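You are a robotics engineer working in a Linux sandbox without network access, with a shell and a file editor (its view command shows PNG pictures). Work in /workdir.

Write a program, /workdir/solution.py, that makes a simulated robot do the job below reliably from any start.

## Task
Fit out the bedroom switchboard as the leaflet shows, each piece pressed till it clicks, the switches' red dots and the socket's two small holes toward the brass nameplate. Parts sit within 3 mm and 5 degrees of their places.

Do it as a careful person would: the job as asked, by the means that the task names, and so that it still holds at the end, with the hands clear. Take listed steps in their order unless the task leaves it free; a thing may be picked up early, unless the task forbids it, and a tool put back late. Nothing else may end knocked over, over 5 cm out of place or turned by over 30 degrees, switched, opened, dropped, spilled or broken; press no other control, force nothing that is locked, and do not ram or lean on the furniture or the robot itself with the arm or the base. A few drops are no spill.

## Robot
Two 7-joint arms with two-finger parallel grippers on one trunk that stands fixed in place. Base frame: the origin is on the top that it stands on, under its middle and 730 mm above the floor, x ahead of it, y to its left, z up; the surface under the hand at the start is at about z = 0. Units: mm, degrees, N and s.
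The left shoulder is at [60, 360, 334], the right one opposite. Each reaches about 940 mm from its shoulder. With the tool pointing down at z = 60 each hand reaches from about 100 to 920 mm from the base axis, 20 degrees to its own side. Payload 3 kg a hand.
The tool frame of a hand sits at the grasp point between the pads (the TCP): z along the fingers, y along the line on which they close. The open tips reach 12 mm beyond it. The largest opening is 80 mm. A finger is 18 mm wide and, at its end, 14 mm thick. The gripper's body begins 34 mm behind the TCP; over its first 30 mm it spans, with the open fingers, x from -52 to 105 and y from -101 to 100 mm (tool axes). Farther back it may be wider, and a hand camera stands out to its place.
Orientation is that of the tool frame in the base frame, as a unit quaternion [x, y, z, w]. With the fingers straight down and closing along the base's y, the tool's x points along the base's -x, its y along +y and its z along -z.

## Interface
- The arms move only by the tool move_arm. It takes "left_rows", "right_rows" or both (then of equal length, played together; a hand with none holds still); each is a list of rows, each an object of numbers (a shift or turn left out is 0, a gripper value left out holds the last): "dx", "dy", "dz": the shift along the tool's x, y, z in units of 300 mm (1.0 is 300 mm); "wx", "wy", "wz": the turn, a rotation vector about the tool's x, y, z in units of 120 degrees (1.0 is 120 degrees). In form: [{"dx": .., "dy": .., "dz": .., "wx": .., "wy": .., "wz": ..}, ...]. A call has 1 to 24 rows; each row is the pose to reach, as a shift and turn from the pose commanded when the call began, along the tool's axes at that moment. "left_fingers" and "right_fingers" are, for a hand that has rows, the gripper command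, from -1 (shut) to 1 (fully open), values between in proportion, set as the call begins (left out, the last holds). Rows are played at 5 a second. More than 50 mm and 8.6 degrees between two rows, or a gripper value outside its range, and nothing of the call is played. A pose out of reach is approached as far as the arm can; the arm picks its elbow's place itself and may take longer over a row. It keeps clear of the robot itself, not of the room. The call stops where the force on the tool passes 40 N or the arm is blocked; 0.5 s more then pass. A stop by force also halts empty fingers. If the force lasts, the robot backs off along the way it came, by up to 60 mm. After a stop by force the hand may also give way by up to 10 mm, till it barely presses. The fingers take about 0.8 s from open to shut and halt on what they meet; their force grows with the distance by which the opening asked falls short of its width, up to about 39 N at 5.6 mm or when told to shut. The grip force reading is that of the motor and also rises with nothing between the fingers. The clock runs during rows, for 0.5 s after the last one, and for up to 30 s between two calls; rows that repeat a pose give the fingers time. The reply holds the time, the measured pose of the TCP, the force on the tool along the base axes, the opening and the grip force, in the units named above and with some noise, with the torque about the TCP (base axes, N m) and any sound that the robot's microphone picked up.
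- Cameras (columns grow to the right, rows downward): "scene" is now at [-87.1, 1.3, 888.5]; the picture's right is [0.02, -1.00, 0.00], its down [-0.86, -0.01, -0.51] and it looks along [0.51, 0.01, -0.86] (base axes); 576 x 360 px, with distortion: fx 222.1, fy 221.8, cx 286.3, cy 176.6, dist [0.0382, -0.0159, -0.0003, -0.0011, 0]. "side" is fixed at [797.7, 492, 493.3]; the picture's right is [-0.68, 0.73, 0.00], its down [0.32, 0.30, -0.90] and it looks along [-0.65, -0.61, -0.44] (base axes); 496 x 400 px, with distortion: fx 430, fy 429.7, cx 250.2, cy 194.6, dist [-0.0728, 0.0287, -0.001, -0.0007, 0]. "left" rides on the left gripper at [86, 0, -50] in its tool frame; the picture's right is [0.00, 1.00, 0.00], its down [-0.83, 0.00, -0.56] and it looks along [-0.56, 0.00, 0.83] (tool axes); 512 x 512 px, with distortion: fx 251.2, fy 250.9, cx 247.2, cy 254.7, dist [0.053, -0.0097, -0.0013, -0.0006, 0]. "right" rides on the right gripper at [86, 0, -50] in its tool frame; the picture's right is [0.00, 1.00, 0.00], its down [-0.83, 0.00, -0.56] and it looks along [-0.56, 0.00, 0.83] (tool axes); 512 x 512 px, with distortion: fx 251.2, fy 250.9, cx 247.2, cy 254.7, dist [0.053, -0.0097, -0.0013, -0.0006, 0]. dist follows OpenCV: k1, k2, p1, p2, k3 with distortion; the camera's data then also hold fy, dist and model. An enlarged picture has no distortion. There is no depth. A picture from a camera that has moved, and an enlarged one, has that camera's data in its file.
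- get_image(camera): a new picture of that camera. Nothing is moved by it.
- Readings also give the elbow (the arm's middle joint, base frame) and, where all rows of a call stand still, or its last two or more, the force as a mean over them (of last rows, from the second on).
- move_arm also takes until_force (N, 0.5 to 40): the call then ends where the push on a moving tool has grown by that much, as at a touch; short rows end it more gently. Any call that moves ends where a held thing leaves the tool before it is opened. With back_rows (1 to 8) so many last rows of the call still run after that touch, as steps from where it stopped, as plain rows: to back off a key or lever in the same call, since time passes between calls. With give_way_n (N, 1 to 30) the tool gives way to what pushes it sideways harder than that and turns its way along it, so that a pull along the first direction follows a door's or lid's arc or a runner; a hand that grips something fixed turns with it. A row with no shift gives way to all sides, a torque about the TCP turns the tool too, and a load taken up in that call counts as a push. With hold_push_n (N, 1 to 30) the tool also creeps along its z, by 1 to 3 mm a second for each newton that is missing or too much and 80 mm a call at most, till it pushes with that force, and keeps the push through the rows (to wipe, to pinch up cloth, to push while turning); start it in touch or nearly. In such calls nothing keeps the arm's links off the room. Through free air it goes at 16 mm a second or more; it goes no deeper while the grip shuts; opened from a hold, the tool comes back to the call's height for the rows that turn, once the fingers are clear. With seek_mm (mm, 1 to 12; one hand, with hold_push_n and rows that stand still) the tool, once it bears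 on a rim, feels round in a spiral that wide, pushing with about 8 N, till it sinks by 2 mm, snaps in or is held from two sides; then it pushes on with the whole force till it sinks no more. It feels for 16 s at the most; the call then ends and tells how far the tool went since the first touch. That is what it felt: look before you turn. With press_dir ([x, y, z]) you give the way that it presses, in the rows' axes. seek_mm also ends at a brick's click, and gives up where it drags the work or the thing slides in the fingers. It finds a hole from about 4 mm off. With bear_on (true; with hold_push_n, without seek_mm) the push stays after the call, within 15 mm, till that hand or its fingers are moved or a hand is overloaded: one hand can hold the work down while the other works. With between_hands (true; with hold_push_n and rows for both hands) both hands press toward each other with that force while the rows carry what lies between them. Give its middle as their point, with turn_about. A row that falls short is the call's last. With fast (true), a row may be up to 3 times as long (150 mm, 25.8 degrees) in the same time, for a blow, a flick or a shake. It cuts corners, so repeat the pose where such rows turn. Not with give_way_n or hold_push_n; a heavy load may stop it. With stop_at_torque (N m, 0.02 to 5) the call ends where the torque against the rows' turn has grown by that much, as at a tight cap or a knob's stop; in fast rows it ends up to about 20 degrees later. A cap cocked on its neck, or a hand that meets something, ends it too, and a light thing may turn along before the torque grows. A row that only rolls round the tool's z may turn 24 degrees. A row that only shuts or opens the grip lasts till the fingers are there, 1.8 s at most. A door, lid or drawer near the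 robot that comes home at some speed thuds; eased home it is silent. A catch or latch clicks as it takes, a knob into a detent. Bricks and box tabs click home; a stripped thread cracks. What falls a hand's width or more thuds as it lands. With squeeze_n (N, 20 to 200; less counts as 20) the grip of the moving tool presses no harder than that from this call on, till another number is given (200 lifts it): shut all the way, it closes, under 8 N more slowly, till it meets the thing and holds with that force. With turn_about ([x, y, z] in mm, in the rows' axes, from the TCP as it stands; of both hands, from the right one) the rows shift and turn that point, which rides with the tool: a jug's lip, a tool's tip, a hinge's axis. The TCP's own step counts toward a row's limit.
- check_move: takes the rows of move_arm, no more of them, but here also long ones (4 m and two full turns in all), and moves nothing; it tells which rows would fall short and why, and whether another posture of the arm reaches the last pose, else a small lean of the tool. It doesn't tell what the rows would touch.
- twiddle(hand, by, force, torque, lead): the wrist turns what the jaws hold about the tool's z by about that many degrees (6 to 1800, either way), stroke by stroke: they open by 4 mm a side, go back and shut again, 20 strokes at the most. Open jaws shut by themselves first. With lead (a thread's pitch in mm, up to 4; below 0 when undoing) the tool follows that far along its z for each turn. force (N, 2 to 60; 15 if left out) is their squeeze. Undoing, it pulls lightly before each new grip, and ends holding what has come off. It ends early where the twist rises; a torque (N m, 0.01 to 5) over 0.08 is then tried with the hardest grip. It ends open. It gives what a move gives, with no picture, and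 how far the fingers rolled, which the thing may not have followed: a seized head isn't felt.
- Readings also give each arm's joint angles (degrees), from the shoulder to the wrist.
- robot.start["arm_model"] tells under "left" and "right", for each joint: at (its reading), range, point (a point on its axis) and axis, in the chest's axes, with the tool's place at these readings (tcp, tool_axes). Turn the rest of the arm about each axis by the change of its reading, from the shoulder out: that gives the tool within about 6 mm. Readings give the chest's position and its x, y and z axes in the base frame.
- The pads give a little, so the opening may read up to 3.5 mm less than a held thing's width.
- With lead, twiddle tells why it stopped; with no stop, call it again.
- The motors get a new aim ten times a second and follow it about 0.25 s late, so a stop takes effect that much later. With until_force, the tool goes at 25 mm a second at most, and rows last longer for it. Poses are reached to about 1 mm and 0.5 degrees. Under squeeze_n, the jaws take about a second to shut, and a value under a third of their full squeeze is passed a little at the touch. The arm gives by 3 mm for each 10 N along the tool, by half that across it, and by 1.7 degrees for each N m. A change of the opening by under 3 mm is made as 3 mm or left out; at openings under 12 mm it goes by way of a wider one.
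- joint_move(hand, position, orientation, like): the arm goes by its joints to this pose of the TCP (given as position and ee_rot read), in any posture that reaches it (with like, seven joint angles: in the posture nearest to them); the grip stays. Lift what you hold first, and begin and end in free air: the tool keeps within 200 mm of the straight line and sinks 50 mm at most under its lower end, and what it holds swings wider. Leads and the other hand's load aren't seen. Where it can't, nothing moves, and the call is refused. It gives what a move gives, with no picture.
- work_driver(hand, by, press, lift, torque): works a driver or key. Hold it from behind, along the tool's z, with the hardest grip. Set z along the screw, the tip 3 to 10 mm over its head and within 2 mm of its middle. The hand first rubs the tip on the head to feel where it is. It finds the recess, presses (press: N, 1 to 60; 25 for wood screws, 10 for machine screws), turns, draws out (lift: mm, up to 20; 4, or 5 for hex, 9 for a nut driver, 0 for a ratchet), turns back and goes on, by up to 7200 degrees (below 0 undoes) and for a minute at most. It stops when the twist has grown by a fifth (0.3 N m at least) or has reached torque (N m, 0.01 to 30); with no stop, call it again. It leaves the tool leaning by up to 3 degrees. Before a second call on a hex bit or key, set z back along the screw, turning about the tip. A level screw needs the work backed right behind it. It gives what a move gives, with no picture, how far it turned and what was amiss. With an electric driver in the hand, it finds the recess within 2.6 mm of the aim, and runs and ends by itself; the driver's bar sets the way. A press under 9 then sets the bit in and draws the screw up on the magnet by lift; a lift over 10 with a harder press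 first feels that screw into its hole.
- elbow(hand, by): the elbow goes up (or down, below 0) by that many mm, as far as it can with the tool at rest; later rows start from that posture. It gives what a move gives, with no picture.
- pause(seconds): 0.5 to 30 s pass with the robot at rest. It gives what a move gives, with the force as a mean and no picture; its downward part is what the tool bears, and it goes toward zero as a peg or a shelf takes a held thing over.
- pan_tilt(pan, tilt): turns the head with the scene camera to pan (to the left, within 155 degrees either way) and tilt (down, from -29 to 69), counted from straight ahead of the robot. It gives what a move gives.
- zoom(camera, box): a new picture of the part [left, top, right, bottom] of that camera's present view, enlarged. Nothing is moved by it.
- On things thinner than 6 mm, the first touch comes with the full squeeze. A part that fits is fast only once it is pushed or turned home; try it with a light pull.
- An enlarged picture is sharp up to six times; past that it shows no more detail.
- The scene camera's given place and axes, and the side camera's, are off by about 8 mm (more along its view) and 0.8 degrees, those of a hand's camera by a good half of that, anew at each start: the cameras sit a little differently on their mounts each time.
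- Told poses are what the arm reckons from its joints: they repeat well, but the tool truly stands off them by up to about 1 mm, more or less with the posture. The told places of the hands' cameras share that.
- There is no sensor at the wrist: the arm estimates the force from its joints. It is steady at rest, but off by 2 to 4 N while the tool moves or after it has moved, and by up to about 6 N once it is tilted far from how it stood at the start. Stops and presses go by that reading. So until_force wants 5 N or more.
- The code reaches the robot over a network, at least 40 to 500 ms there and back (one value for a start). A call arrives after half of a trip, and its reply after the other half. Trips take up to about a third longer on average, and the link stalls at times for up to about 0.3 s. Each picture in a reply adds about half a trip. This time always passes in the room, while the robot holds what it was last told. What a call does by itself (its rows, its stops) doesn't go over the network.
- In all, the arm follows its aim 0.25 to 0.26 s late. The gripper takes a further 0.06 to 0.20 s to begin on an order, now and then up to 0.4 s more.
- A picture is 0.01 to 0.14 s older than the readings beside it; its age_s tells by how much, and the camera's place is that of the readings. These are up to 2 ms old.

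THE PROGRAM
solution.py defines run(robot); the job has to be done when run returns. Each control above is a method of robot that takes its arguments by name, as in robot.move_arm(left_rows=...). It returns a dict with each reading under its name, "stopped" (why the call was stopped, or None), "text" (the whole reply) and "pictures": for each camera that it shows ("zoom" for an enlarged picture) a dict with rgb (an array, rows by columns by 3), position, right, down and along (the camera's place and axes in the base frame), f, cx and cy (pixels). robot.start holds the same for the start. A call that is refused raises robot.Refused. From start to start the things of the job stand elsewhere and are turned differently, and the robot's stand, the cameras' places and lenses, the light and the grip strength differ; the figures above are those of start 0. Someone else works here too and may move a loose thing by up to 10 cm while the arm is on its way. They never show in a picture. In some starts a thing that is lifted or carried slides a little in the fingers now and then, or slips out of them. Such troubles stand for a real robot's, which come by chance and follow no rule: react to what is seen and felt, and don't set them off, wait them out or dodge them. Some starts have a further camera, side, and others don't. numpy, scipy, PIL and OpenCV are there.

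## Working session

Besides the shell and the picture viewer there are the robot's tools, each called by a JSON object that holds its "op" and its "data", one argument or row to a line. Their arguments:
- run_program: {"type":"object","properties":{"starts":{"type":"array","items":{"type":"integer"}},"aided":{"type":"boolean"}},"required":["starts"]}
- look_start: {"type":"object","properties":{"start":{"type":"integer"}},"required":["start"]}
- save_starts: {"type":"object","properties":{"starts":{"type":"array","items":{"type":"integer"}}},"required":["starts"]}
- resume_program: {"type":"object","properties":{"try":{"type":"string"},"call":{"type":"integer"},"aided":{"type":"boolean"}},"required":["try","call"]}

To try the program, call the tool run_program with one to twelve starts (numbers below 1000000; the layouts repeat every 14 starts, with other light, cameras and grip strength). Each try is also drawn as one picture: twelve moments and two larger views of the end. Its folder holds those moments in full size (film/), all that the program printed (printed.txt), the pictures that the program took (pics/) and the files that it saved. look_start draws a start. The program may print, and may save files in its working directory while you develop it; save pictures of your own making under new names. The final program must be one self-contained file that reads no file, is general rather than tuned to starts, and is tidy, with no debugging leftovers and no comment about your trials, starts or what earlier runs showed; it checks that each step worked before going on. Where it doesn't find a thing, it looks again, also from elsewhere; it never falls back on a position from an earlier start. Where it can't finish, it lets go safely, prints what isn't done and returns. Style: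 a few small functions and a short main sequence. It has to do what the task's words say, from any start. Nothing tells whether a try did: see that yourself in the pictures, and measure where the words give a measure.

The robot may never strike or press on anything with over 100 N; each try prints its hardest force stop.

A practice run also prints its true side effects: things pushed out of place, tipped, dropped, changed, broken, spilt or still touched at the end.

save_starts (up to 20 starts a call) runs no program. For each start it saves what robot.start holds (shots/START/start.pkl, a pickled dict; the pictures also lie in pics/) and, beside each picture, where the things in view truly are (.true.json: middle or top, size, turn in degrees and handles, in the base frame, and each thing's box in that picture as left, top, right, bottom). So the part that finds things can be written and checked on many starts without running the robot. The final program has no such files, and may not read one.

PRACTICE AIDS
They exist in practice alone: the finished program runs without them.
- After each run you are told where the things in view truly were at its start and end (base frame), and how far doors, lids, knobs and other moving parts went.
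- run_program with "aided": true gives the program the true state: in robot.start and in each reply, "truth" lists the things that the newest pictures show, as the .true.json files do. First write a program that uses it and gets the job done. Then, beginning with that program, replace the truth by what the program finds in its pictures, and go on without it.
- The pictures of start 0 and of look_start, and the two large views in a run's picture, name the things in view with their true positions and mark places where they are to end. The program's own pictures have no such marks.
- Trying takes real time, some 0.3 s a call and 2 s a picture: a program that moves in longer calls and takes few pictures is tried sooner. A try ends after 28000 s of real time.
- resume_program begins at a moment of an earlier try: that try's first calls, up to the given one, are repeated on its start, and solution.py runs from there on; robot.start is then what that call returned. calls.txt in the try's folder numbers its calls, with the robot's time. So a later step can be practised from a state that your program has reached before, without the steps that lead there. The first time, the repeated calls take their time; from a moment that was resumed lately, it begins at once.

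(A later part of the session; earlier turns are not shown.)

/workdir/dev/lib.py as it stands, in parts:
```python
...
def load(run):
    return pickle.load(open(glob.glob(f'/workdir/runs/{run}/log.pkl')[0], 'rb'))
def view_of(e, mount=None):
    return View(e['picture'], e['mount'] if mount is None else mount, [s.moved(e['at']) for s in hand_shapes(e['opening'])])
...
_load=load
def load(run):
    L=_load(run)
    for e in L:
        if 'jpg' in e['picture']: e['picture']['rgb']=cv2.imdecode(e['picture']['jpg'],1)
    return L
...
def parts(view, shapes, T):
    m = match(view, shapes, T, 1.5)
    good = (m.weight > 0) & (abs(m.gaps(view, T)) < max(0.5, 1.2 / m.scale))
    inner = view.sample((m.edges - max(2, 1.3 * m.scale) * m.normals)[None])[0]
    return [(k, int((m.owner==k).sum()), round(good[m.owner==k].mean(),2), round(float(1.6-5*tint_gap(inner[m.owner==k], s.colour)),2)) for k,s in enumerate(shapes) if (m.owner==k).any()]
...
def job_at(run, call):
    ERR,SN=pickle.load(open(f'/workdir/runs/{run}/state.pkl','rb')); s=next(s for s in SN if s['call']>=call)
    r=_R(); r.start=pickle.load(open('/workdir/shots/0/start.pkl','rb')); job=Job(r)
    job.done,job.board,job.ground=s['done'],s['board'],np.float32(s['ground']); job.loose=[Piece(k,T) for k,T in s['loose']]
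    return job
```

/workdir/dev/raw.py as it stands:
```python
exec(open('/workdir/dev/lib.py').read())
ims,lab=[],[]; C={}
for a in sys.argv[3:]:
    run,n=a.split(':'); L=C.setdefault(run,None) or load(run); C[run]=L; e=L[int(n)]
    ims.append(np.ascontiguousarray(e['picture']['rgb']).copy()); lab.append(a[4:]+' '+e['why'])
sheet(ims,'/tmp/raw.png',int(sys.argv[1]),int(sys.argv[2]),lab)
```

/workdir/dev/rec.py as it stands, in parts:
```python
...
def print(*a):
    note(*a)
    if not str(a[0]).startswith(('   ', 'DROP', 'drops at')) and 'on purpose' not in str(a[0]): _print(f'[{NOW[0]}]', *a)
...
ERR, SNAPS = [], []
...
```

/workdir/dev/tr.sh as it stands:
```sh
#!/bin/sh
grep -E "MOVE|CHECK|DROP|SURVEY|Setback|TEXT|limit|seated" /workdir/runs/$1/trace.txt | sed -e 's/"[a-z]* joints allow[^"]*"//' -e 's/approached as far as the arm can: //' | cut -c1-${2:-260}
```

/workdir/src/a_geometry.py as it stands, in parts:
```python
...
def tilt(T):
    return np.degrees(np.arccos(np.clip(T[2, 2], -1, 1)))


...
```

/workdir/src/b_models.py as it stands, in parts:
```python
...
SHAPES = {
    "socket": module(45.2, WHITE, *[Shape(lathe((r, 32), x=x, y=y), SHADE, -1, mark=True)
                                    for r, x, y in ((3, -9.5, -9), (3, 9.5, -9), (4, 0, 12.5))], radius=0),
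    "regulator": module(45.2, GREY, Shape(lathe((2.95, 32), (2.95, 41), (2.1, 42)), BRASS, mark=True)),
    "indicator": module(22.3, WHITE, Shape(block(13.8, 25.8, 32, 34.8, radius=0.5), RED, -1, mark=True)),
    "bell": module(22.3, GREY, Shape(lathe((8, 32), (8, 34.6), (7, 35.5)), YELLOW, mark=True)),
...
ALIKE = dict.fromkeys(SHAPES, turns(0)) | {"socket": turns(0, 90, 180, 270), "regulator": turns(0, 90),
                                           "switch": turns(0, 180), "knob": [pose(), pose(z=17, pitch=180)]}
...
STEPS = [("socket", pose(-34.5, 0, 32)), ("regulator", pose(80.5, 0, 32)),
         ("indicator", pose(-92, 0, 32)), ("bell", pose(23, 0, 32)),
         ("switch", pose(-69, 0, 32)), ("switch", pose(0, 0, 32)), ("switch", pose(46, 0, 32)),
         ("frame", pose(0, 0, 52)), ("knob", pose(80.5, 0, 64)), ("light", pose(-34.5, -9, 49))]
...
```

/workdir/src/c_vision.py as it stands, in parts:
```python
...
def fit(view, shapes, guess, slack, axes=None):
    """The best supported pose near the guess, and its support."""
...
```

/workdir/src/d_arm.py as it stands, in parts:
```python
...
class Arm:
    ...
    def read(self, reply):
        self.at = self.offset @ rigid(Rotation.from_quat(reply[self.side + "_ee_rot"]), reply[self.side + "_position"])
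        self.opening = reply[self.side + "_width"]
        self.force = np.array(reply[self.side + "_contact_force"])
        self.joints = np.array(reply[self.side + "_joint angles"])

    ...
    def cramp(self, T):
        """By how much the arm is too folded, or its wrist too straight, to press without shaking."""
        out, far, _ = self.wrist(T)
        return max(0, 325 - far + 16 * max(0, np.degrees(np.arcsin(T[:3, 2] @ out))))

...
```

```bash
cd /workdir; awk -F'[][ ]' '$2>=688 && $2<=876' runs/032_start99/trace.txt | grep -v "at settle\|at glide\|line_up/look" | cut -c1-200 | head -70; cat > dev/seeks.py <<'E'
exec(open('/workdir/dev/lib.py').read())
job=job_at('032_start99',100)
for d in sorted(glob.glob('/workdir/runs/03[0-9]_*')+glob.glob('/workdir/runs/02[4-9]_*')):
    try: ERR,SN=pickle.load(open(d+'/state.pkl','rb'))
    except Exception as ex: continue
    tr=open(d+'/trace.txt').read().split('\n')
    for e in ERR:
        if 'seek_mm' in e['options']:
            arm=job.arms[e['side']=='right']; s=[s for s in SN if s['call']<=e['call']][-1]
            t=[l for l in tr if l.startswith(f"[{e['call']} ") and 'stopped:' in l]
            print(d[14:],e['call'],STEPS[s['done']][0],e['side'],'cramp',round(arm.cramp(e['at'])),e['joints'][[1,3,5]].round(),(e['at']-e['before'])[:3,3].round(1),t[0].split('hand):')[1][:48] if t and 'hand):' in t[0] else '')
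E
python3 dev/seeks.py
```

```text
[688 t1527]     stopped: row 16 (left hand): the held thing left the tool | heard: None [249.2, -182.1, 134.2] [0.0, -0.9, -0.1] 0.0
[688 t1527] Setback: the left hand did not arrive (stopped in row 16 (left hand): the held thing left the tool; the commanded pose is now the measured one).
[698 t1553]     TEXT [] [0.1, -36.1, 0.0, 142.8, 0.0, 73.4, 0.2] [-63.7, -23.5, 5.3, 154.0, 2.7, 49.4, -30.5]
[716 t1591] SURVEY 3s v224-232 knob [304 -85  15] t89 (true t90 off 0)
[716 t1591] MOVE knob [312.7 -85.2  14.8] left w29.7 yaw 177 lean 7 -> [337.1   3.1  14.8] -21 lean 7 tilt 89>90 2s [-27 -14] [37 32]
[722 t1608]   v233 pick/look knob sure 0.92 moved [-0.1  0.2  0.3  0.1 -0.6 -0.8] at [312.6 -85.1  15.1] -2.9
[722 t1608]   v233 pick/look knob sure 0.93 moved [ 2.7  0.2  0.   0.1 -0.3 -0.9] at [298.5 -84.1  15. ] -0.4
[724 t1612]   v234 pick/look knob sure 0.91 moved [ 0.1  0.3 -0.3  0.3  0.1 -0. ] at [312.8 -84.7  14.8] -1.9
[724 t1612]   v234 pick/look knob sure 0.98 moved [ 3.1  0.2 -0.4  0.3  0.3 -0.3] at [298.7 -83.8  14.8] -0.5
[724 t1612] MOVE knob [298.7 -83.8  14.8] left w29.7 yaw 176 lean -23 -> [379.5 237.9  11.9] -104 lean 53 tilt 90>15 2s [ -3 -20] [1 1]
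[728 t1619]   v235 pick/look knob sure 0.99 moved [-0.1 -0.4  0.1  0.3  0.2  0.2] at [298.6 -84.2  14.9] 1.0
[730 t1623]   v236 pick/look knob sure 0.89 moved [ -0.7   0.6  -2.3  -0.4 -11.   -0.9] at [298.  -83.6  12.6] -57.0
[730 t1623]   v236 pick/look knob sure 0.84 moved [-2.5  0.4  0.8  0.2 -0.9  0.3] at [313.1 -84.9  15.5] -4.9
[730 t1623] MOVE knob [298.  -83.6  12.6] left w29.7 yaw 177 lean -27 -> [346.1  -0.3   1.9] -14 lean 45 tilt 80>8 2s [ 5 14] [1 1]
[734 t1630]   v237 pick/look knob sure 0.92 moved [ 0.7 -0.4  1.8 -0.   2.   0.6] at [298.6 -84.   14.3] -51.2
[734 t1630]   v237 pick/look knob sure 0.80 moved [-2.3  0.   1.   0.1  1.   0.6] at [312.4 -85.   16.6] -53.6
[736 t1634]   v238 pick/look knob sure 0.95 moved [-0.3  0.4 -0.8  0.3  1.2  0.1] at [298.3 -83.5  13.5] -46.2
[736 t1634] MOVE knob [298.3 -83.5  13.5] left w29.7 yaw 177 lean -22 -> [379.7 238.9   9.9] -104 lean 52 tilt 83>8 2s [ 7 16] [1 1]
[740 t1642]   v239 pick/look knob sure 0.95 moved [-0.2 -0.5  0.7  0.1  2.5  0.2] at [298.1 -84.   14.2] -34.7
[740 t1642] MOVE knob [298.1 -84.   14.2] left w29.7 yaw 177 lean -25 -> [379.7 238.9   9.9] -104 lean 52 tilt 85>8 2s [ 5 13] [1 1]
[744 t1649]   v240 pick/look knob sure 0.99 moved [ 0.3 -0.2  0.3  0.3  1.6  0.1] at [298.4 -84.3  14.6] -24.5
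[746 t1653]   v241 pick/look knob sure 0.95 moved [-0.3  0.8 -1.1 -0.3 -3.9 -0.2] at [298.1 -83.5  13.5] -44.9
[749 t1657]   v242 pick/look knob sure 0.84 moved [-0.7  0.   1.2 -0.   0.1  0.1] at [297.6 -83.8  13.1] -45.8
[752 t1665]   v243 advance/set_down knob sure 0.76 moved [ 1.5 -0.1 -2.7  0.   0.9 -0. ] at [380.1 237.8  58.1] -13.8
[752 t1665]   v243 advance/set_down knob sure 0.95 moved [ 3.2 -0.2 -2.1  0.1 -8.6  0.1] at [379.7 236.6  57.5] -13.8
[754 t1670]     stopped: row 3 (left hand): TOUCH | heard: None [377.1, 228.8, 26.1] [0.3, 0.4, 0.1] 28.1
[774 t1715] SURVEY 3s v244-251 knob [379 240  17] t2 (true t180 off 1)
[774 t1715] MOVE knob [379.3 239.8   8.9] left w29.7 yaw -150 lean -0 -> seat 106 lean -0 tilt 2>0 0s [2 5] [1 0]
[779 t1726]   v252 pick/look knob sure 0.95 moved [-0.1  0.8  2.3 -0.  -0.   0.1] at [379.2 240.6  11.2] -0.0
[781 t1730]   v253 pick/look knob sure 0.93 moved [-0.3  0.3 -0.  -0.2 -0.2  0.2] at [378.9 240.9  11.2] 0.2
[784 t1734]   v254 pick/look knob sure 0.80 moved [-0.3 -0.1  0.1 -0.3  0.1  0. ] at [378.9 240.3  11.1] 0.2
[788 t1743]     at feel [ 0.1  0.  14. ] [-1.6 -1.2 -0.6]  
[792 t1748]     stopped: row 3 (left hand): TOUCH | heard: None [190.5, -59.2, 91.7] [0.5, 0.3, 1.3] 28.4
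[792 t1748]     at feel [ 0.1 -0.1 12.5] [0.5 0.3 1.3]  
[793 t1749]     stopped: row 4 (left hand): TOUCH | heard: None [190.5, -59.2, 91.7] [-0.6, 0.5, -0.1] 28.4
[793 t1749]     at feel [ 0.1 -0.1 12.5] [-0.6  0.5 -0.1]  
[794 t1767]     TEXT ["left joints allow a turn about the tool's z of: [30.0, -340.0]", 'the left tool went since the first touch: [-0.7, 2.7, -0.1]'] [70.5, 10.4, 2.0, 149.1, -0.8, 20.9, -180.5] [-60
[794 t1767]     at seek [-2.1 -1.2 12.3] [-4.3  0.2  8.8]  
[796 t1769]     at feel [-0.   0.1 13.1] [ 0.1  0.1 -1. ]  
[803 t1777]     stopped: row 3 (left hand): TOUCH | heard: None [190.5, -58.9, 91.4] [0.8, -0.4, 0.8] 28.4
[803 t1777]     at feel [-0.  0. 13.] [ 0.8 -0.4  0.8]  
[804 t1778]     stopped: row 4 (left hand): TOUCH | heard: None [190.5, -58.9, 91.3] [-0.2, -1.0, -0.5] 28.4
[804 t1778]     at feel [-0.   0.  12.9] [-0.2 -1.  -0.5]  
[805 t1796]     TEXT ["left joints allow a turn about the tool's z of: [70.0, -340.0]", 'the left tool went since the first touch: [-2.6, -1.1, 0.0]'] [66.9, 10.8, 5.6, 148.6, -3.5, 21.0, -177.8] [-60
[805 t1796]     at seek [ 2.1 -2.2 13. ] [ 1.2 -3.   5.4]  
[807 t1798]     at feel [-0.3 -0.3 13. ] [-1.2 -0.2  0.7]  
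[814 t1806]     stopped: row 4 (left hand): TOUCH | heard: None [190.4, -57.9, 91.3] [-0.7, -0.5, 0.8] 28.4
[814 t1806]     at feel [-1.  -0.4 12.8] [-0.7 -0.5  0.8]  
[815 t1808]     stopped: row 4 (left hand): TOUCH | heard: None [190.3, -57.8, 91.4] [-0.5, 1.0, 0.2] 28.4
[815 t1808]     at feel [-1.  -0.5 12.9] [-0.5  1.   0.2]  
[816 t1825]     TEXT ["left joints allow a turn about the tool's z of: [70.0, -340.0]", 'the left tool went since the first touch: [-0.7, 3.0, 0.0]'] [62.2, 10.4, 9.5, 149.5, -4.7, 20.5, -177.9] [-60.
[816 t1825]     at seek [-3.4 -1.6 12.9] [-3.5  1.2  8.2]  
[818 t1827]     at feel [-0.2  0.2 12.9] [-0.4 -0.8 -0.5]  
[825 t1835]     stopped: row 3 (left hand): TOUCH | heard: None [190.2, -59.0, 91.3] [-0.3, -0.5, -0.5] 28.4
[825 t1835]     at feel [ 0.1 -0.1 12.9] [-0.3 -0.5 -0.5]  
[826 t1837]     stopped: row 4 (left hand): TOUCH | heard: None [190.2, -59.0, 91.2] [-1.3, 0.5, 0.5] 28.4
[826 t1837]     at feel [ 0.1 -0.1 12.8] [-1.3  0.5  0.5]  
[827 t1854]     TEXT ["left joints allow a turn about the tool's z of: [70.0, -340.0]", 'the left tool went since the first touch: [0.5, 2.7, -0.1]'] [58.2, 10.7, 13.1, 149.4, -7.1, 20.2, -177.4] [-60
[827 t1854]     at seek [-2.7 -0.1 13. ] [-4.2  0.8  8.5]  
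[827 t1854] Setback: the knob would not go in.
[829 t1863]     stopped: row 14 (left hand): TOUCH | heard: None [378.7, 242.5, 25.0] [-0.5, 1.0, 0.5] 28.4
[843 t1894] SURVEY 1s v260-264 knob [378 244  18] t1 (true t180 off 2)
[843 t1894] MOVE knob [378.2 244.3   9.8] right w29.7 yaw -150 lean -0 -> seat 106 lean -0 tilt 1>0 0s [-6 -3] [32 10]
[848 t1903]   v265 pick/look knob sure 0.95 moved [ 0.4 -0.2  1.3  0.  -0.  -0.3] at [378.6 244.1  11.1] 0.1
[850 t1908]   v266 pick/look knob sure 0.95 moved [ 0.1 -0.1  0.  -0.  -0.1 -0.4] at [378.7 244.   11.1] -0.3
[853 t1911]   v267 pick/look knob sure 0.92 moved [-0.2  0.6  0.2 -0.4  0.  -0.1] at [378.9 243.6  10.9] -0.4
[857 t1921]     at feel [-0.7 -0.9 14. ] [0.6 0.  0.5]  
[864 t1929]     stopped: row 2 (right hand): TOUCH | heard: None [191.0, -62.2, 94.7] [-1.4, -2.6, 4.2] 28.1
[864 t1929]     at feel [ 0.6 -0.2 12.5] [-1.4 -2.6  4.2]  
[865 t1930]     stopped: row 2 (right hand): TOUCH | heard: None [190.1, -62.2, 94.5] [0.4, -1.9, -1.3] 28.1Traceback (most recent call last):
  File "/workdir/dev/seeks.py", line 11, in <module>
    print(d[14:],e['call'],STEPS[s['done']][0],e['side'],'cramp',round(arm.cramp(e['at'])),e['joints'][[1,3,5]].round(),(e['at']-e['before'])[:3,3].round(1),t[0].split('hand):')[1][:48] if t and 'hand):' in t[0] else '')
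                                                                                           ~^^^^^^^^^^
KeyError: 'joints'
```

```bash
cd /workdir; sed -i "s/e\['joints'\]\[\[1,3,5\]\].round()/e.get('joints',np.zeros(7))[[1,3,5]].round()/" dev/seeks.py; python3 dev/seeks.py; python3 dev/raw.py 4 330 032_start99:233 032_start99:234 032_start99:252 032_start99:253 032_start99:311 032_start99:312 032_start99:265 032_start99:266
```

```text
026_start57 418 light right cramp 0 [0. 0. 0.] [ 0.3 -0.8 -9.4]  it sank and bears again, or is held from two si
026_start64 381 knob right cramp 89 [0. 0. 0.] [-0.5  3.5 -7. ] 
026_start65 467 light right cramp 51 [0. 0. 0.] [ 1.8 -0.1 -9.8]  it sank and bears again, or is held from two si
030_start69 394 light right cramp 0 [ 11. 149.  20.] [ 0.5 -1.5 -9.5]  it sank and bears again, or is held from two si
030_start71 510 knob left cramp 0 [ 43. 140.  49.] [-0.4  3.  -6.8] 
030_start73 383 knob left cramp 0 [-28. 128.  30.] [-1.   0.2 -7.1]  it sank and bears again, or is held from two si
030_start74 385 knob left cramp 0 [ 55. 126.  53.] [-1.   0.5 -7.1]  it sank and bears again, or is held from two si
030_start76 489 light right cramp 0 [  9. 150.  60.] [-2.   1.7 -1. ] 
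030_start76 497 light right cramp 0 [  8. 151.  58.] [-0.4  3.5 -1.1] 
030_start76 508 light right cramp 2 [ 10. 152.  56.] [ -9.6  -2.5 -12.8]  it sank and bears again, or is held from two si
030_start79 425 light right cramp 0 [ 10. 149.  54.] [ 0.5 -2.2 -1.8] 
031_start80 525 knob left cramp 0 [ 22. 138.  26.] [-2.8  0.2 -7.3] 
031_start80 599 light left cramp 0 [ 37. 137.  61.] [-2.2 -1.5 -0.9] 
031_start80 607 light left cramp 0 [ 37. 138.  60.] [-2.2 -2.3 -1.2] 
031_start80 617 light left cramp 0 [ 32. 142.  54.] [-0.3  2.4 -0.8] 
031_start80 673 light right cramp 0 [ 26. 138.  53.] [ 2.8 -1.2 -9.2]  it sank and bears again, or is held from two si
031_start81 340 frame left cramp 0 [ 20. 147.  22.] [ -0.7  -2.5 -10.3] 
031_start82 394 knob left cramp 0 [ 14. 146.  19.] [-0.4  0.8 -7.4]  it sank and bears again, or is held from two si
031_start87 464 knob left cramp 0 [ 26. 128.  27.] [ 0.9 -0.9 -7.6] 
032_start97 738 frame right cramp 12 [ 17. 149.  15.] [-0.9  0.  -5.2]  it sank and bears again, or is held from two si
032_start99 794 knob left cramp 0 [ 10. 149.  21.] [-0.6  2.5 -0.2] 
032_start99 805 knob left cramp 0 [ 11. 149.  21.] [-2.8 -1.5  0.1] 
032_start99 816 knob left cramp 0 [ 10. 150.  20.] [-0.5  2.6  0. ] 
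032_start99 827 knob left cramp 0 [ 11. 149.  20.] [0.6 2.8 0.2] 
032_start99 866 knob right cramp 98 [ -5. 169.  13.] [ 1.2  0.3 -2.1]  the force on the tool passed its limit at 46 N 
032_start99 874 knob right cramp 96 [ -5. 169.  13.] [1.2 0.6 0.1]  the force on the tool passed its limit at 80 N 
032_start99 885 knob right cramp 98 [ -5. 169.  13.] [ 0.5  0.9 -0.4]  the force on the tool passed its limit at 56 N 
032_start99 896 knob right cramp 98 [ -6. 169.  13.] [-1.4 -3.1  0. ]  the force on the tool passed its limit at 62 N 
032_start99 1035 knob left cramp 34 [ 16. 149.  17.] [-0.5  1.8 -8.5]  it sank and bears again, or is held from two si
```

View /tmp/raw.png

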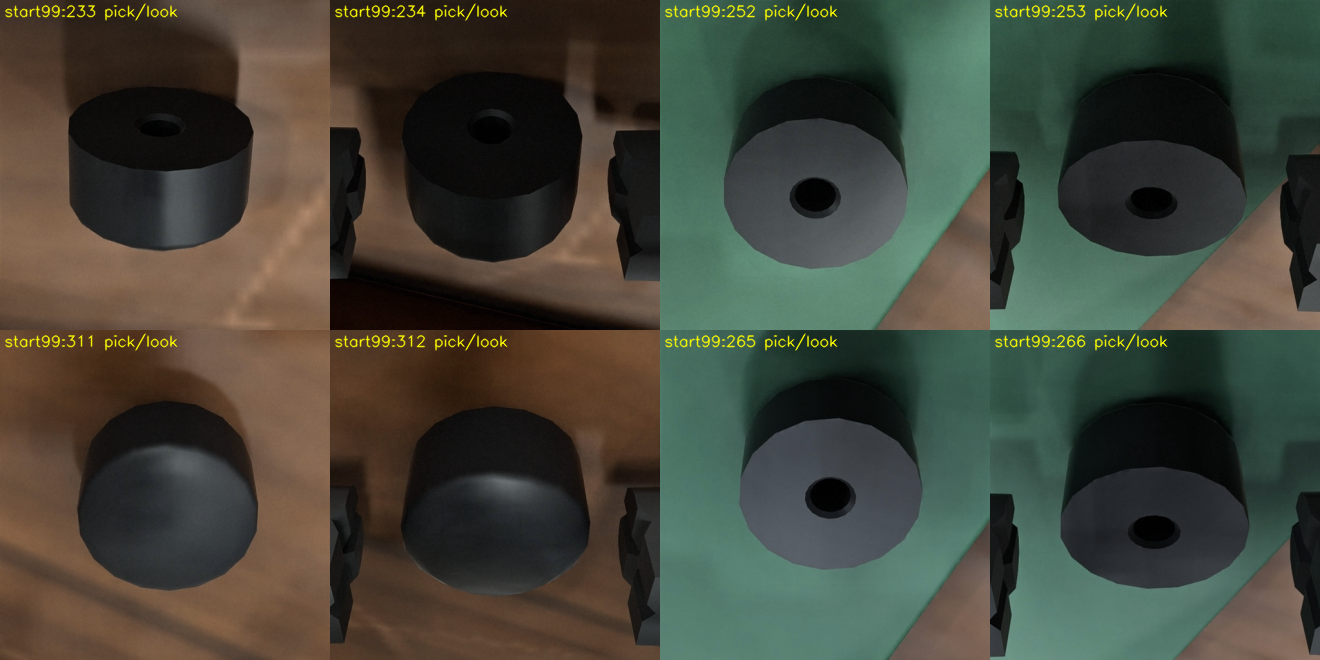

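```bash
cd /workdir; cat > dev/bore.py <<'E'
exec(open('/workdir/dev/lib.py').read())
K=SHAPES['knob']
for run in ('032_start99','031_start80','031_start82','031_start87','030_start71','030_start73','030_start74','031_start81'):
    L=load(run)
    for n,e in enumerate(L):
        f=[f for f in e['fits'] if f['name']=='knob']
        if f and e['why'] in ('pick/look','confirm/look','identify/look') and (e['why']!='pick/look' or f[0]['slack'][0]>3) and (run=='032_start99' or n>150):
            F=max(f,key=lambda g:g['sure'])
            if F['sure']<.7: continue
            v=view_of(e); out=[]
            for var in sorted(ALIKE['knob'],key=lambda t:(inv(F['T']@t)@v.camera)[2,3]):
                T,s=fit(v,K,F['T']@var,(4,4,4,3,3,4)); out.append((round(tilt(T)),round(float(s),2),[(a,b,float(c),d) for a,b,c,d in parts(v,K,T)][1:]))
            print(run,n,e['why'][:5],[t['tilt'] for t in e['truth'] if 'knob' in t['name']],*out)
E
python3 dev/bore.py | cut -c1-150
```

```text
032_start99 23 confi [0] (179, 0.69, [(1, 19, 0.0, 1.56)]) (1, 0.86, [])
032_start99 50 confi [0] (178, 0.66, [(1, 19, 0.0, 1.54)]) (1, 0.87, [])
032_start99 71 confi [0] (179, 0.69, [(1, 19, 0.0, 1.55)]) (0, 0.87, [])
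032_start99 101 confi [0] (179, 0.66, [(1, 19, 0.0, 1.56)]) (1, 0.83, [])
032_start99 137 confi [0] (179, 0.67, [(1, 19, 0.0, 1.54)]) (2, 0.86, [])
032_start99 158 confi [0] (179, 0.69, [(1, 19, 0.0, 1.55)]) (1, 0.89, [])
032_start99 193 confi [0] (178, 0.62, [(1, 18, 0.0, 1.57)]) (2, 0.87, [])
032_start99 213 confi [0] (179, 0.62, [(1, 19, 0.0, 1.56)]) (1, 0.83, [])
032_start99 221 pick/ [0] (180, 0.8, [(1, 30, 0.0, 1.54)]) (0, 0.98, [])
032_start99 232 ident [90] (89, 0.74, []) (89, 0.86, [])
032_start99 233 pick/ [90] (90, 0.92, [(1, 26, 0.54, 1.58)]) (90, 0.93, [])
032_start99 235 pick/ [90] (89, 0.92, [(1, 30, 0.6, 1.58)]) (91, 0.99, [])
032_start99 237 pick/ [90] (96, 0.78, [(1, 32, 0.12, 1.58)]) (83, 0.95, [])
032_start99 239 pick/ [90] (92, 0.9, [(1, 30, 0.57, 1.58)]) (87, 0.98, [])
032_start99 240 pick/ [90] (91, 0.9, [(1, 31, 0.52, 1.58)]) (88, 0.98, [])
032_start99 250 ident [180] (180, 0.8, [(1, 17, 0.82, 1.55)]) (0, 0.78, [])
032_start99 252 pick/ [180] (180, 0.96, [(1, 32, 1.0, 1.51)]) (0, 0.95, [])
032_start99 262 confi [180] (179, 0.82, [(1, 18, 0.78, 1.54)]) (1, 0.83, [])
032_start99 265 pick/ [180] (179, 0.98, [(1, 31, 1.0, 1.48)]) (1, 0.98, [])
032_start99 275 confi [180] (179, 0.73, [(1, 17, 0.88, 1.52)]) (1, 0.67, [])
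032_start99 278 pick/ [180] (179, 0.84, [(1, 35, 0.83, 1.58)]) (1, 0.86, [])
032_start99 288 ident [90] (91, 0.66, []) (89, 0.91, [])
032_start99 296 ident [90] (91, 0.66, []) (90, 0.91, [])
032_start99 299 pick/ [90] (90, 0.81, [(1, 30, 0.0, 1.45)]) (90, 1.0, [])
032_start99 309 ident [0] (179, 0.79, [(1, 18, 0.0, 1.53)]) (0, 0.99, [])
032_start99 311 pick/ [0] (180, 0.81, [(1, 31, 0.0, 1.54)]) (0, 1.0, [])
030_start71 154 pick/ [0] (180, 0.81, [(1, 30, 0.0, 1.52)]) (0, 1.0, [])
```

```bash
cd /workdir; dev/tr.sh 032_start97 230 | grep -v TEXT | sed -n '5,40p'
```

```text
[51 t120]     CHECK right hand would fall short: row 21 (row 21: the arm would meet the other arm; short by 18.0 mm and 4.0 degrees; another posture of the arm reaches the last pose)
[51 t120] MOVE socket [289.6 373.2   8.1] right w45 yaw 3 lean -7 -> seat -12 lean -7 tilt 0>0 0s [-31 -17] [24  9]
[52 t120]     CHECK right hand would fall short: row 20, 21, 22, 23, 24 (row 20: the arm would meet the other arm; short by 8.0 mm and 4.0 degrees; another posture of the arm reaches the las
[52 t120] MOVE socket [289.6 373.2   8.1] left w45 yaw 3 lean 23 -> seat -12 lean 22 tilt 0>0 0s [-31 -17] [24  9]
[77 t171] MOVE regulator [294.2 273.5   8.4] left w45 yaw 3 lean 23 -> seat -12 lean 23 tilt 0>0 1s [23 22] [-2 -1]
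[103 t210] MOVE indicator [374.9 367.3   8. ] left w22.3 yaw 3 lean 0 -> [345. -60.   0.] -12 lean -0 tilt 0>0 0s [33 14] [-2 -1]
[113 t226] DROP indicator [350.6  18.2 135. ] row 12 of 17
[115 t230] Setback: dropped on purpose.
[141 t289] SURVEY 24s v42-56 bell [206 320  26] t0 (true t0 off 381); switch [378 287  28] t0 (true t0 off 476); switch [203 389  28] t0 (true t0 off 440); switch [210 250  28] t0 (true t0 off 327); frame [ 313 -222   20] t0 (true
[141 t289] MOVE indicator [366.2 113.9  35.5] right w22.3 yaw 163 lean 30 -> [ 360.1 -123.3   35.1] 168 lean -30 tilt 180>120 4s [-3  4] [-3 -1]
[196 t406] SURVEY 17s v61-81 indicator [ 359 -124   22] t79 (true t80 off 1)
[196 t406] MOVE indicator [ 375.4 -127.6   18.5] left w22.3 yaw -14 lean -19 -> [344.5 -62.3   2.4] -102 lean 52 tilt 79>8 2s [7 3] [11  5]
[206 t429] Setback: the left hand did not arrive (stopped in row 6 (left hand): the held thing left the tool; the commanded pose is now the measured one).
[231 t487] SURVEY 19s v85-98 indicator [ 440 -132   11] t85 (true t84 off 2)
[231 t487] Setback: no hand can get at the indicator.
[258 t541] SURVEY 39s v99-117 indicator [ 439 -132   11] t85 (true t84 off 3)
[258 t541] MOVE indicator [ 421.7 -133.9    9.8] left w45 yaw -174 lean 5 -> [361.2  52.7   9. ] -24 lean 6 tilt 85>84 2s [30 20] [11  5]
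[264 t579] Setback: the hand met something on its way down to the indicator.
[292 t641] SURVEY 20s v119-133 indicator [ 440 -132   11] t85 (true t84 off 2)
[292 t641] Setback: no hand can get at the indicator.
[315 t683] SURVEY 4s v134-147 indicator [ 439 -132   11] t85 (true t84 off 3)
[315 t683] MOVE indicator [ 421.9 -133.5    9.8] left w45 yaw 6 lean -13 -> [ 397.4 -123.8    9. ] 168 lean -13 tilt 85>84 2s [39 11] [10  4]
[319 t691] MOVE indicator [ 424.  -130.2   10.9] left w45 yaw -173 lean 25 -> [ 341.2 -137.4    9. ] -102 lean 28 tilt 87>84 2s [ 21 -41] [10  4]
[324 t702] MOVE indicator [ 423.7 -129.6    9.3] left w45 yaw 7 lean -13 -> [ 397.4 -123.8    9. ] 168 lean -13 tilt 85>84 1s [ 45 -78] [10  4]
[330 t714] MOVE indicator [ 424.  -130.1   10.7] left w45 yaw -173 lean 25 -> [ 341.2 -137.4    9. ] -102 lean 28 tilt 87>84 2s [ 15 -37] [10  4]
[335 t726] MOVE indicator [ 423.6 -129.6    9.3] left w45 yaw 7 lean -13 -> [ 397.4 -123.8    9. ] 168 lean -13 tilt 84>84 2s [ 41 -75] [10  4]
[354 t764] MOVE indicator [ 397.4 -123.8    9. ] left w45 yaw -12 lean -17 -> [344.  -64.5   2.2] -102 lean 53 tilt 84>15 1s [ 56 -43] [10  4]
[400 t857] SURVEY 27s v160-176 indicator [345 -65  18] t0 (true t0 off 1)
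[400 t857] MOVE indicator [344.5 -64.8   0.3] right w45 yaw 77 lean 0 -> seat -102 lean -0 tilt 0>0 0s [31 20] [10  4]
[434 t920] MOVE bell [206.1 319.5   8. ] left w22.3 yaw 3 lean 45 -> [345. -60.   0.] -101 lean 45 tilt 0>0 0s [-29 -15] [ 65 -54]
[454 t960] MOVE bell [345. -60.   0.] left w45 yaw -11 lean 7 -> seat -101 lean 7 tilt 0>0 0s [-23 -10] [-32 -17]
[480 t999] MOVE switch [377.6 287.5   9.3] left w22.3 yaw 3 lean 0 -> [345.   0.   0.] 168 lean -0 tilt 0>0 1s [-24  -6] [-32 -17]
[497 t1030] MOVE switch [345.   0.   0.] right w45 yaw 78 lean -0 -> seat -102 lean 0 tilt 0>0 0s [-35  31] [-32 -17]
[527 t1080] MOVE switch [209.8 249.6   9.6] right w22.3 yaw -177 lean -15 -> [345. 240.   8.] -11 lean -15 tilt 0>0 1s [-53 -34] [ 32 -17]
[537 t1096] DROP switch [284.6 248.7 135.2] row 22 of 40
[537 t1096] Setback: row 1 steps farther than a row can; nothing moved.
```

```bash
cd /workdir; for s in 92 94; do n=$(grep -n "did not click" runs/032_start$s/trace.txt | head -1 | cut -d: -f1); sed -n "$((n-16)),$((n+22))p" runs/032_start$s/trace.txt | grep -v "at settle" | cut -c1-190; echo; done
```

```text
[715 t1661]     at feel [0.3 0.1 2.8] [-0.2 -2.   0.1]  
[716 t1663]     at press [ 0.1  0.1 -0.1] [ 0.1 -1.3  0.5]  
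[717 t1664]     at press [ 0.3  0.2 -0.4] [ 0.9 -1.2  3.3]  
[718 t1666]     at press [ 0.4  0.2 -0.4] [0.6 0.5 9.6]  
[719 t1667]     at press [ 0.6  0.2 -0.4] [-0.8 -1.4 14.2]  
[720 t1669]     at press [ 0.6  0.3 -0.5] [ 0.7  1.2 22.8]  
[721 t1670]     at press [ 0.5  0.4 -0.4] [ 0.1  4.2 31.8]  
[722 t1672]     at press [ 0.6  0.4 -0.5] [-0.4  3.9 33.3]  
[723 t1673]     stopped: row 3 (left hand): the force on the tool passed its limit at 42 N (the readings are from after the stop) | heard: None [214.5, -47.1, 64.8] [0.0, -2.4, 1.3] 59.2
[723 t1673]     at press [ 0.6  0.4 -0.6] [ 0.  -2.4  1.3]  
[727 t1678]   v237 press/look board7 sure 0.88 moved [ 0.9  0.4 -0.1  0.  -0.1 -0.1] at [214.  -74.3   0.2] -89.5
[727 t1678]   v237 press/look frame sure 0.82 moved [ 0.4 -0.8 -0.5 -0.1 -0.2  0.1] at [214.6 -74.9  51.7] 90.6
[727 t1678]   v237 press/look frame sure 0.76 moved [ 0.4 -1.  -0.8  0.1 -0.2  0.1] at [214.6 -75.1  51.4] 90.6
[727 t1678] Setback: the frame did not click home.
[731 t1690]   v239 survey/find_board board7 sure 0.70 moved [-0.1  0.3 -0.6  0.   0.  -0.1] at [214.6 -72.9  -1.5] -89.2
[731 t1690]   v239 survey/find_board board7 sure 0.43 moved [ 0.   0.5 -0.4  0.2 -0.2 -0.1] at [214.8 -72.6  -1.3] 90.9
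[733 t1716]     TEXT ['stops so far: 1, the hardest at 42 N'] [-0.1, -36.3, 0.1, 143.0, 0.1, 73.1, 0.2] [-49.3, -22.7, -9.6, 153.6, -4.7, 48.8, -25.5]
[736 t1719]   v241 survey/find_board board7 sure 0.75 moved [ 0.5  0.3  0.1  0.1  0.  -0.6] at [214.5 -73.4  -0.2] -89.2
[736 t1719]   v241 survey/find_board board7 sure 0.44 moved [ 0.7  0.4  1.1 -0.  -0.1 -0.6] at [214.7 -73.2   0.8] 90.8
[747 t1761] SURVEY 40s v238-247 frame [215 -74  55] t1 (true t180 off 3)
[747 t1761] MOVE frame [214.9 -74.2  50.6] left w60 yaw -89 lean -0 -> seat -89 lean -0 tilt 1>1 0s [35 12] [-11  -5]
[751 t1768]   v248 pick/look frame sure 0.89 moved [-0.3 -0.9  0.9  0.2 -0.  -0.3] at [214.6 -75.1  51.4] 90.6
[753 t1772]   v249 pick/look frame sure 0.86 moved [-0.2  0.5  0.7  0.  -0.  -0. ] at [214.4 -74.6  52.1] 90.6
[756 t1777]   v250 pick/look frame sure 0.88 moved [ 0.1 -0.  -0.  -0.5  0.   0.1] at [214.6 -74.2  52.5] 90.5
[757 t1779]     at press [1.1 0.1 0.4] [-0.2 -1.4  7.9]  
[758 t1780]     at press [1.3 0.3 0.4] [-0.5 -1.6 14.1]  
[759 t1782]     at press [1.3 0.4 0.4] [-3.2  1.7 23.1]  
[760 t1783]     at press [1.3 0.5 0.1] [-3.  -0.4 20.2]  
[761 t1785]     at press [ 1.5  0.3 -0.2] [-0.3  1.4 27.3]  
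[762 t1786]     at press [ 1.6  0.2 -0.4] [ 0.1  3.4 32.6]  
[763 t1787]     stopped: row 2 (left hand): the force on the tool passed its limit at 51 N (the readings are from after the stop) | heard: None [215.1, -46.6, 64.0] [-0.9, 3.3, 19.4] 59.0
[763 t1787]     at press [ 1.2  0.3 -0.6] [-0.9  3.3 19.4]  
[767 t1792]   v251 press/look board7 sure 0.85 moved [-0.4  0.   0.3  0.1  0.1 -0.4] at [214.3 -74.2   0.3] -89.6
[767 t1792]   v251 press/look frame sure 0.82 moved [-0.1 -0.1  0.4  0.3 -0.2 -0.2] at [214.7 -75.1  51.2] 90.4
[767 t1792]   v251 press/look frame sure 0.81 moved [-0.1 -0.1  0.6  0.3 -0.2 -0.2] at [214.7 -75.1  51.4] 90.4
[767 t1792] MOVE knob [ 247.  -408.3    8.4] right w29.7 yaw -2 lean 30 -> seat 120 lean 30 tilt 0>0 0s [ 44 -15] [-11  -5]

[482 t1046]     stopped: row 7 (left hand): TOUCH | heard: None [216.7, -20.6, 78.9] [1.5, -1.1, 0.8] 44.3
[482 t1046]     at feel [ 0.3  0.5 13.1] [ 1.5 -1.1  0.8]  
[483 t1048]     at press [ 0.2  0.4 13.1] [1.1 0.5 6.4]  
[484 t1049]     at press [ 0.4  0.4 12.9] [ 1.   2.9 12.9]  
[485 t1051]     at press [ 0.5  0.4 12.8] [ 0.2  5.  18.8]  
[486 t1052]     at press [ 0.5  0.5 12.7] [-1.6  5.3 24.6]  
[487 t1053]     at press [ 0.6  0.5 12.6] [-0.8  8.5 28.7]  
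[488 t1055]     at press [ 0.7  0.5 12.6] [-2.9  8.4 33.8]  
[489 t1056]     stopped: row 3 (left hand): the force on the tool passed its limit at 40 N (the readings are from after the stop) | heard: None [216.9, -20.7, 78.5] [1.5, -0.2, 2.0] 44.3
[489 t1056]     at press [ 0.5  0.5 12.7] [ 1.5 -0.2  2. ]  
[493 t1060]   v170 press/look board5 sure 0.87 moved [-0.2 -0.1  0.   0.   0.   0. ] at [217.4 -18.    0.5] -90.7
[493 t1060]   v170 press/look switch sure 0.10 moved [ 1.1  0.9 -0.1 -0.2 -0.2 -0.4] at [218.5 -17.1  32.3] -91.1
[493 t1060]   v170 press/look switch sure 0.29 moved [ 2.7  0.7 -0.3 -0.2 -0.1  0.1] at [220.  -17.4  32.1] -90.6
[493 t1060] Setback: the switch did not click home.
[499 t1077]   v172 survey/find_board board5 sure 0.82 moved [-0.   0.4 -0.1 -0.1  0.1  0. ] at [216.6 -18.    0.4] -90.7
[499 t1077]   v172 survey/find_board board5 sure 0.47 moved [ 0.   0.4 -0.3 -0.1  0.   0. ] at [216.6 -17.9   0.2] 89.3
[513 t1120] SURVEY 19s v171-180 switch [190 331  29] t0 (true t0 off 2); switch [217 -19  64] t0 (true t2 off 1)
[513 t1120] MOVE switch [217.  -18.8  45.1] right w45 yaw 90 lean 15 -> seat 89 lean 15 tilt 0>0 0s [38  3] [19 10]
[520 t1135]   v181 pick/look switch sure 0.95 moved [ 0.7 -1.2 -0.4  0.1 -0.  -0.6] at [217.6 -20.   44.7] -91.0
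[522 t1139]   v182 pick/look switch sure 0.92 moved [-0.5  0.2  0.   0.   0.   0.2] at [217.1 -19.8  44.7] -90.8
[522 t1139]   v182 pick/look switch sure 0.20 moved [-0.5  0.2  0.  -0.   0.   0.2] at [217.1 -19.8  44.8] 89.1
[525 t1143]   v183 pick/look switch sure 0.93 moved [ 0.1 -0.1 -0.1 -0.  -0.   0.5] at [217.8 -20.   44.8] -91.3
[526 t1144]     at press [ 2.   1.3 12.3] [-0.2  1.4  5.1]  
[527 t1146]     at press [2.  1.2 9. ] [0.7 1.4 2.6]  
[528 t1147]     at press [2.  1.1 7.5] [0.7 0.9 2.4]  
[529 t1149]     at press [1.9 1.1 7. ] [0.5 0.  6.4]  
[530 t1150]     at press [1.9 1.2 5.5] [-0.1 -1.7 11.3]  
[531 t1151]     at press [1.8 1.1 3.9] [-0.6 -0.7  8.3]  
[532 t1153]     at press [1.8 1.3 1.9] [-1.  -1.5 11. ]  
[533 t1154]     stopped:  | heard: snap [216.8, -17.2, 68.1] [-1.1, -2.4, 14.4] 44.0
[533 t1154]     at press [1.8 1.  0.8] [-1.1 -2.4 14.4] CLICK [-27 118 148  34  38]
[537 t1159]   v184 press/look board5 sure 0.98 moved [-0.6 -0.1  0.3 -0.  -0.  -0.6] at [217.4 -19.2   0.3] -91.3
[537 t1159]   v184 press/look switch sure 0.89 moved [ 0.4 -0.2  0.1  0.3 -0.2  0.2] at [217.8 -19.4  32.4] -91.1
[537 t1159]   v184 press/look switch sure 0.91 moved [ 0.4 -0.4  0.3  0.3 -0.2  0.2] at [217.8 -19.6  32.6] -91.1
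[537 t1159] MOVE switch [190.2 331.2   9.8] left w22.3 yaw 8 lean 53 -> [380.   0.   0.] -91 lean 52 tilt 0>0 0s [-24 -13] [101  25]
[539 t1164]     TEXT ['stops so far: 1, the hardest at 40 N'] [-35.0, -25.0, -24.5, 154.1, -13.1, 49.6, -18.6] [0.0, -36.1, -0.1, 142.8, 0.1, 73.2, -0.2]
```

```bash
cd /workdir; dev/tr.sh 032_start92 200 | grep -i "frame" ; python3 - <<'E'
exec(open('/workdir/dev/lib.py').read())
L=_load('032_start92'); last=None
for n,e in enumerate(L):
    t=[(t['centre'],t['yaw'],t['tilt']) for t in e['truth'] or [] if 'frame' in t['name']]
    if t and t!=last: print(n,e['why'],t); last=t
print([ (n,e['why']) for n,e in enumerate(L) if 'pick' in e['why'] and e['fits'] and e['fits'][0]['name']=='frame'])
E
grep -h "frame.*true t180" runs/03*/trace.txt | cut -c1-100 | head
```

```text
[654 t1512] MOVE frame [ 328.1 -330.8   15.3] left w60 yaw 166 lean 0 -> seat -89 lean 0 tilt 0>0 0s [ 21 -13] [-7 -3]
[664 t1529] DROP frame [ 355.7 -339.4  135.5] row 3 of 21
[693 t1612] SURVEY 28s v223-231 frame [ 334 -276   22] t1 (true t179 off 4)
[693 t1612] MOVE frame [ 333.6 -275.6   17.7] left w60 yaw -13 lean -1 -> seat -89 lean -0 tilt 1>0 0s [-27 -15] [16  7]
[727 t1678] Setback: the frame did not click home.
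[747 t1761] SURVEY 40s v238-247 frame [215 -74  55] t1 (true t180 off 3)
[747 t1761] MOVE frame [214.9 -74.2  50.6] left w60 yaw -89 lean -0 -> seat -89 lean -0 tilt 1>1 0s [35 12] [-11  -5]
0 find_board/lookout [([329.0, -332.0, 21.0], -15.0, 0)]
223 find_board/lookout [([337.0, -277.0, 21.0], -13.0, 179)]
234 pick/look [([337.0, -277.0, 21.0], -14.0, 179)]
235 line_up/look [([214.0, -75.0, 94.0], -89.0, 180)]
236 line_up/look [([215.0, -76.0, 73.0], -89.0, 180)]
237 press/look [([215.0, -76.0, 57.0], -89.0, 180)]
[(220, 'pick/look'), (221, 'pick/look'), (222, 'pick/look'), (232, 'pick/look'), (233, 'pick/look'), (234, 'pick/look'), (248, 'pick/look'), (249, 'pick/look'), (250, 'pick/look')]
[747 t1761] SURVEY 40s v238-247 frame [215 -74  55] t1 (true t180 off 3)
```

```bash
cd /workdir; python3 dev/raw.py 3 450 032_start92:220 032_start92:221 032_start92:222 032_start92:232 032_start92:233 032_start92:234
```

```text
(no output)
```

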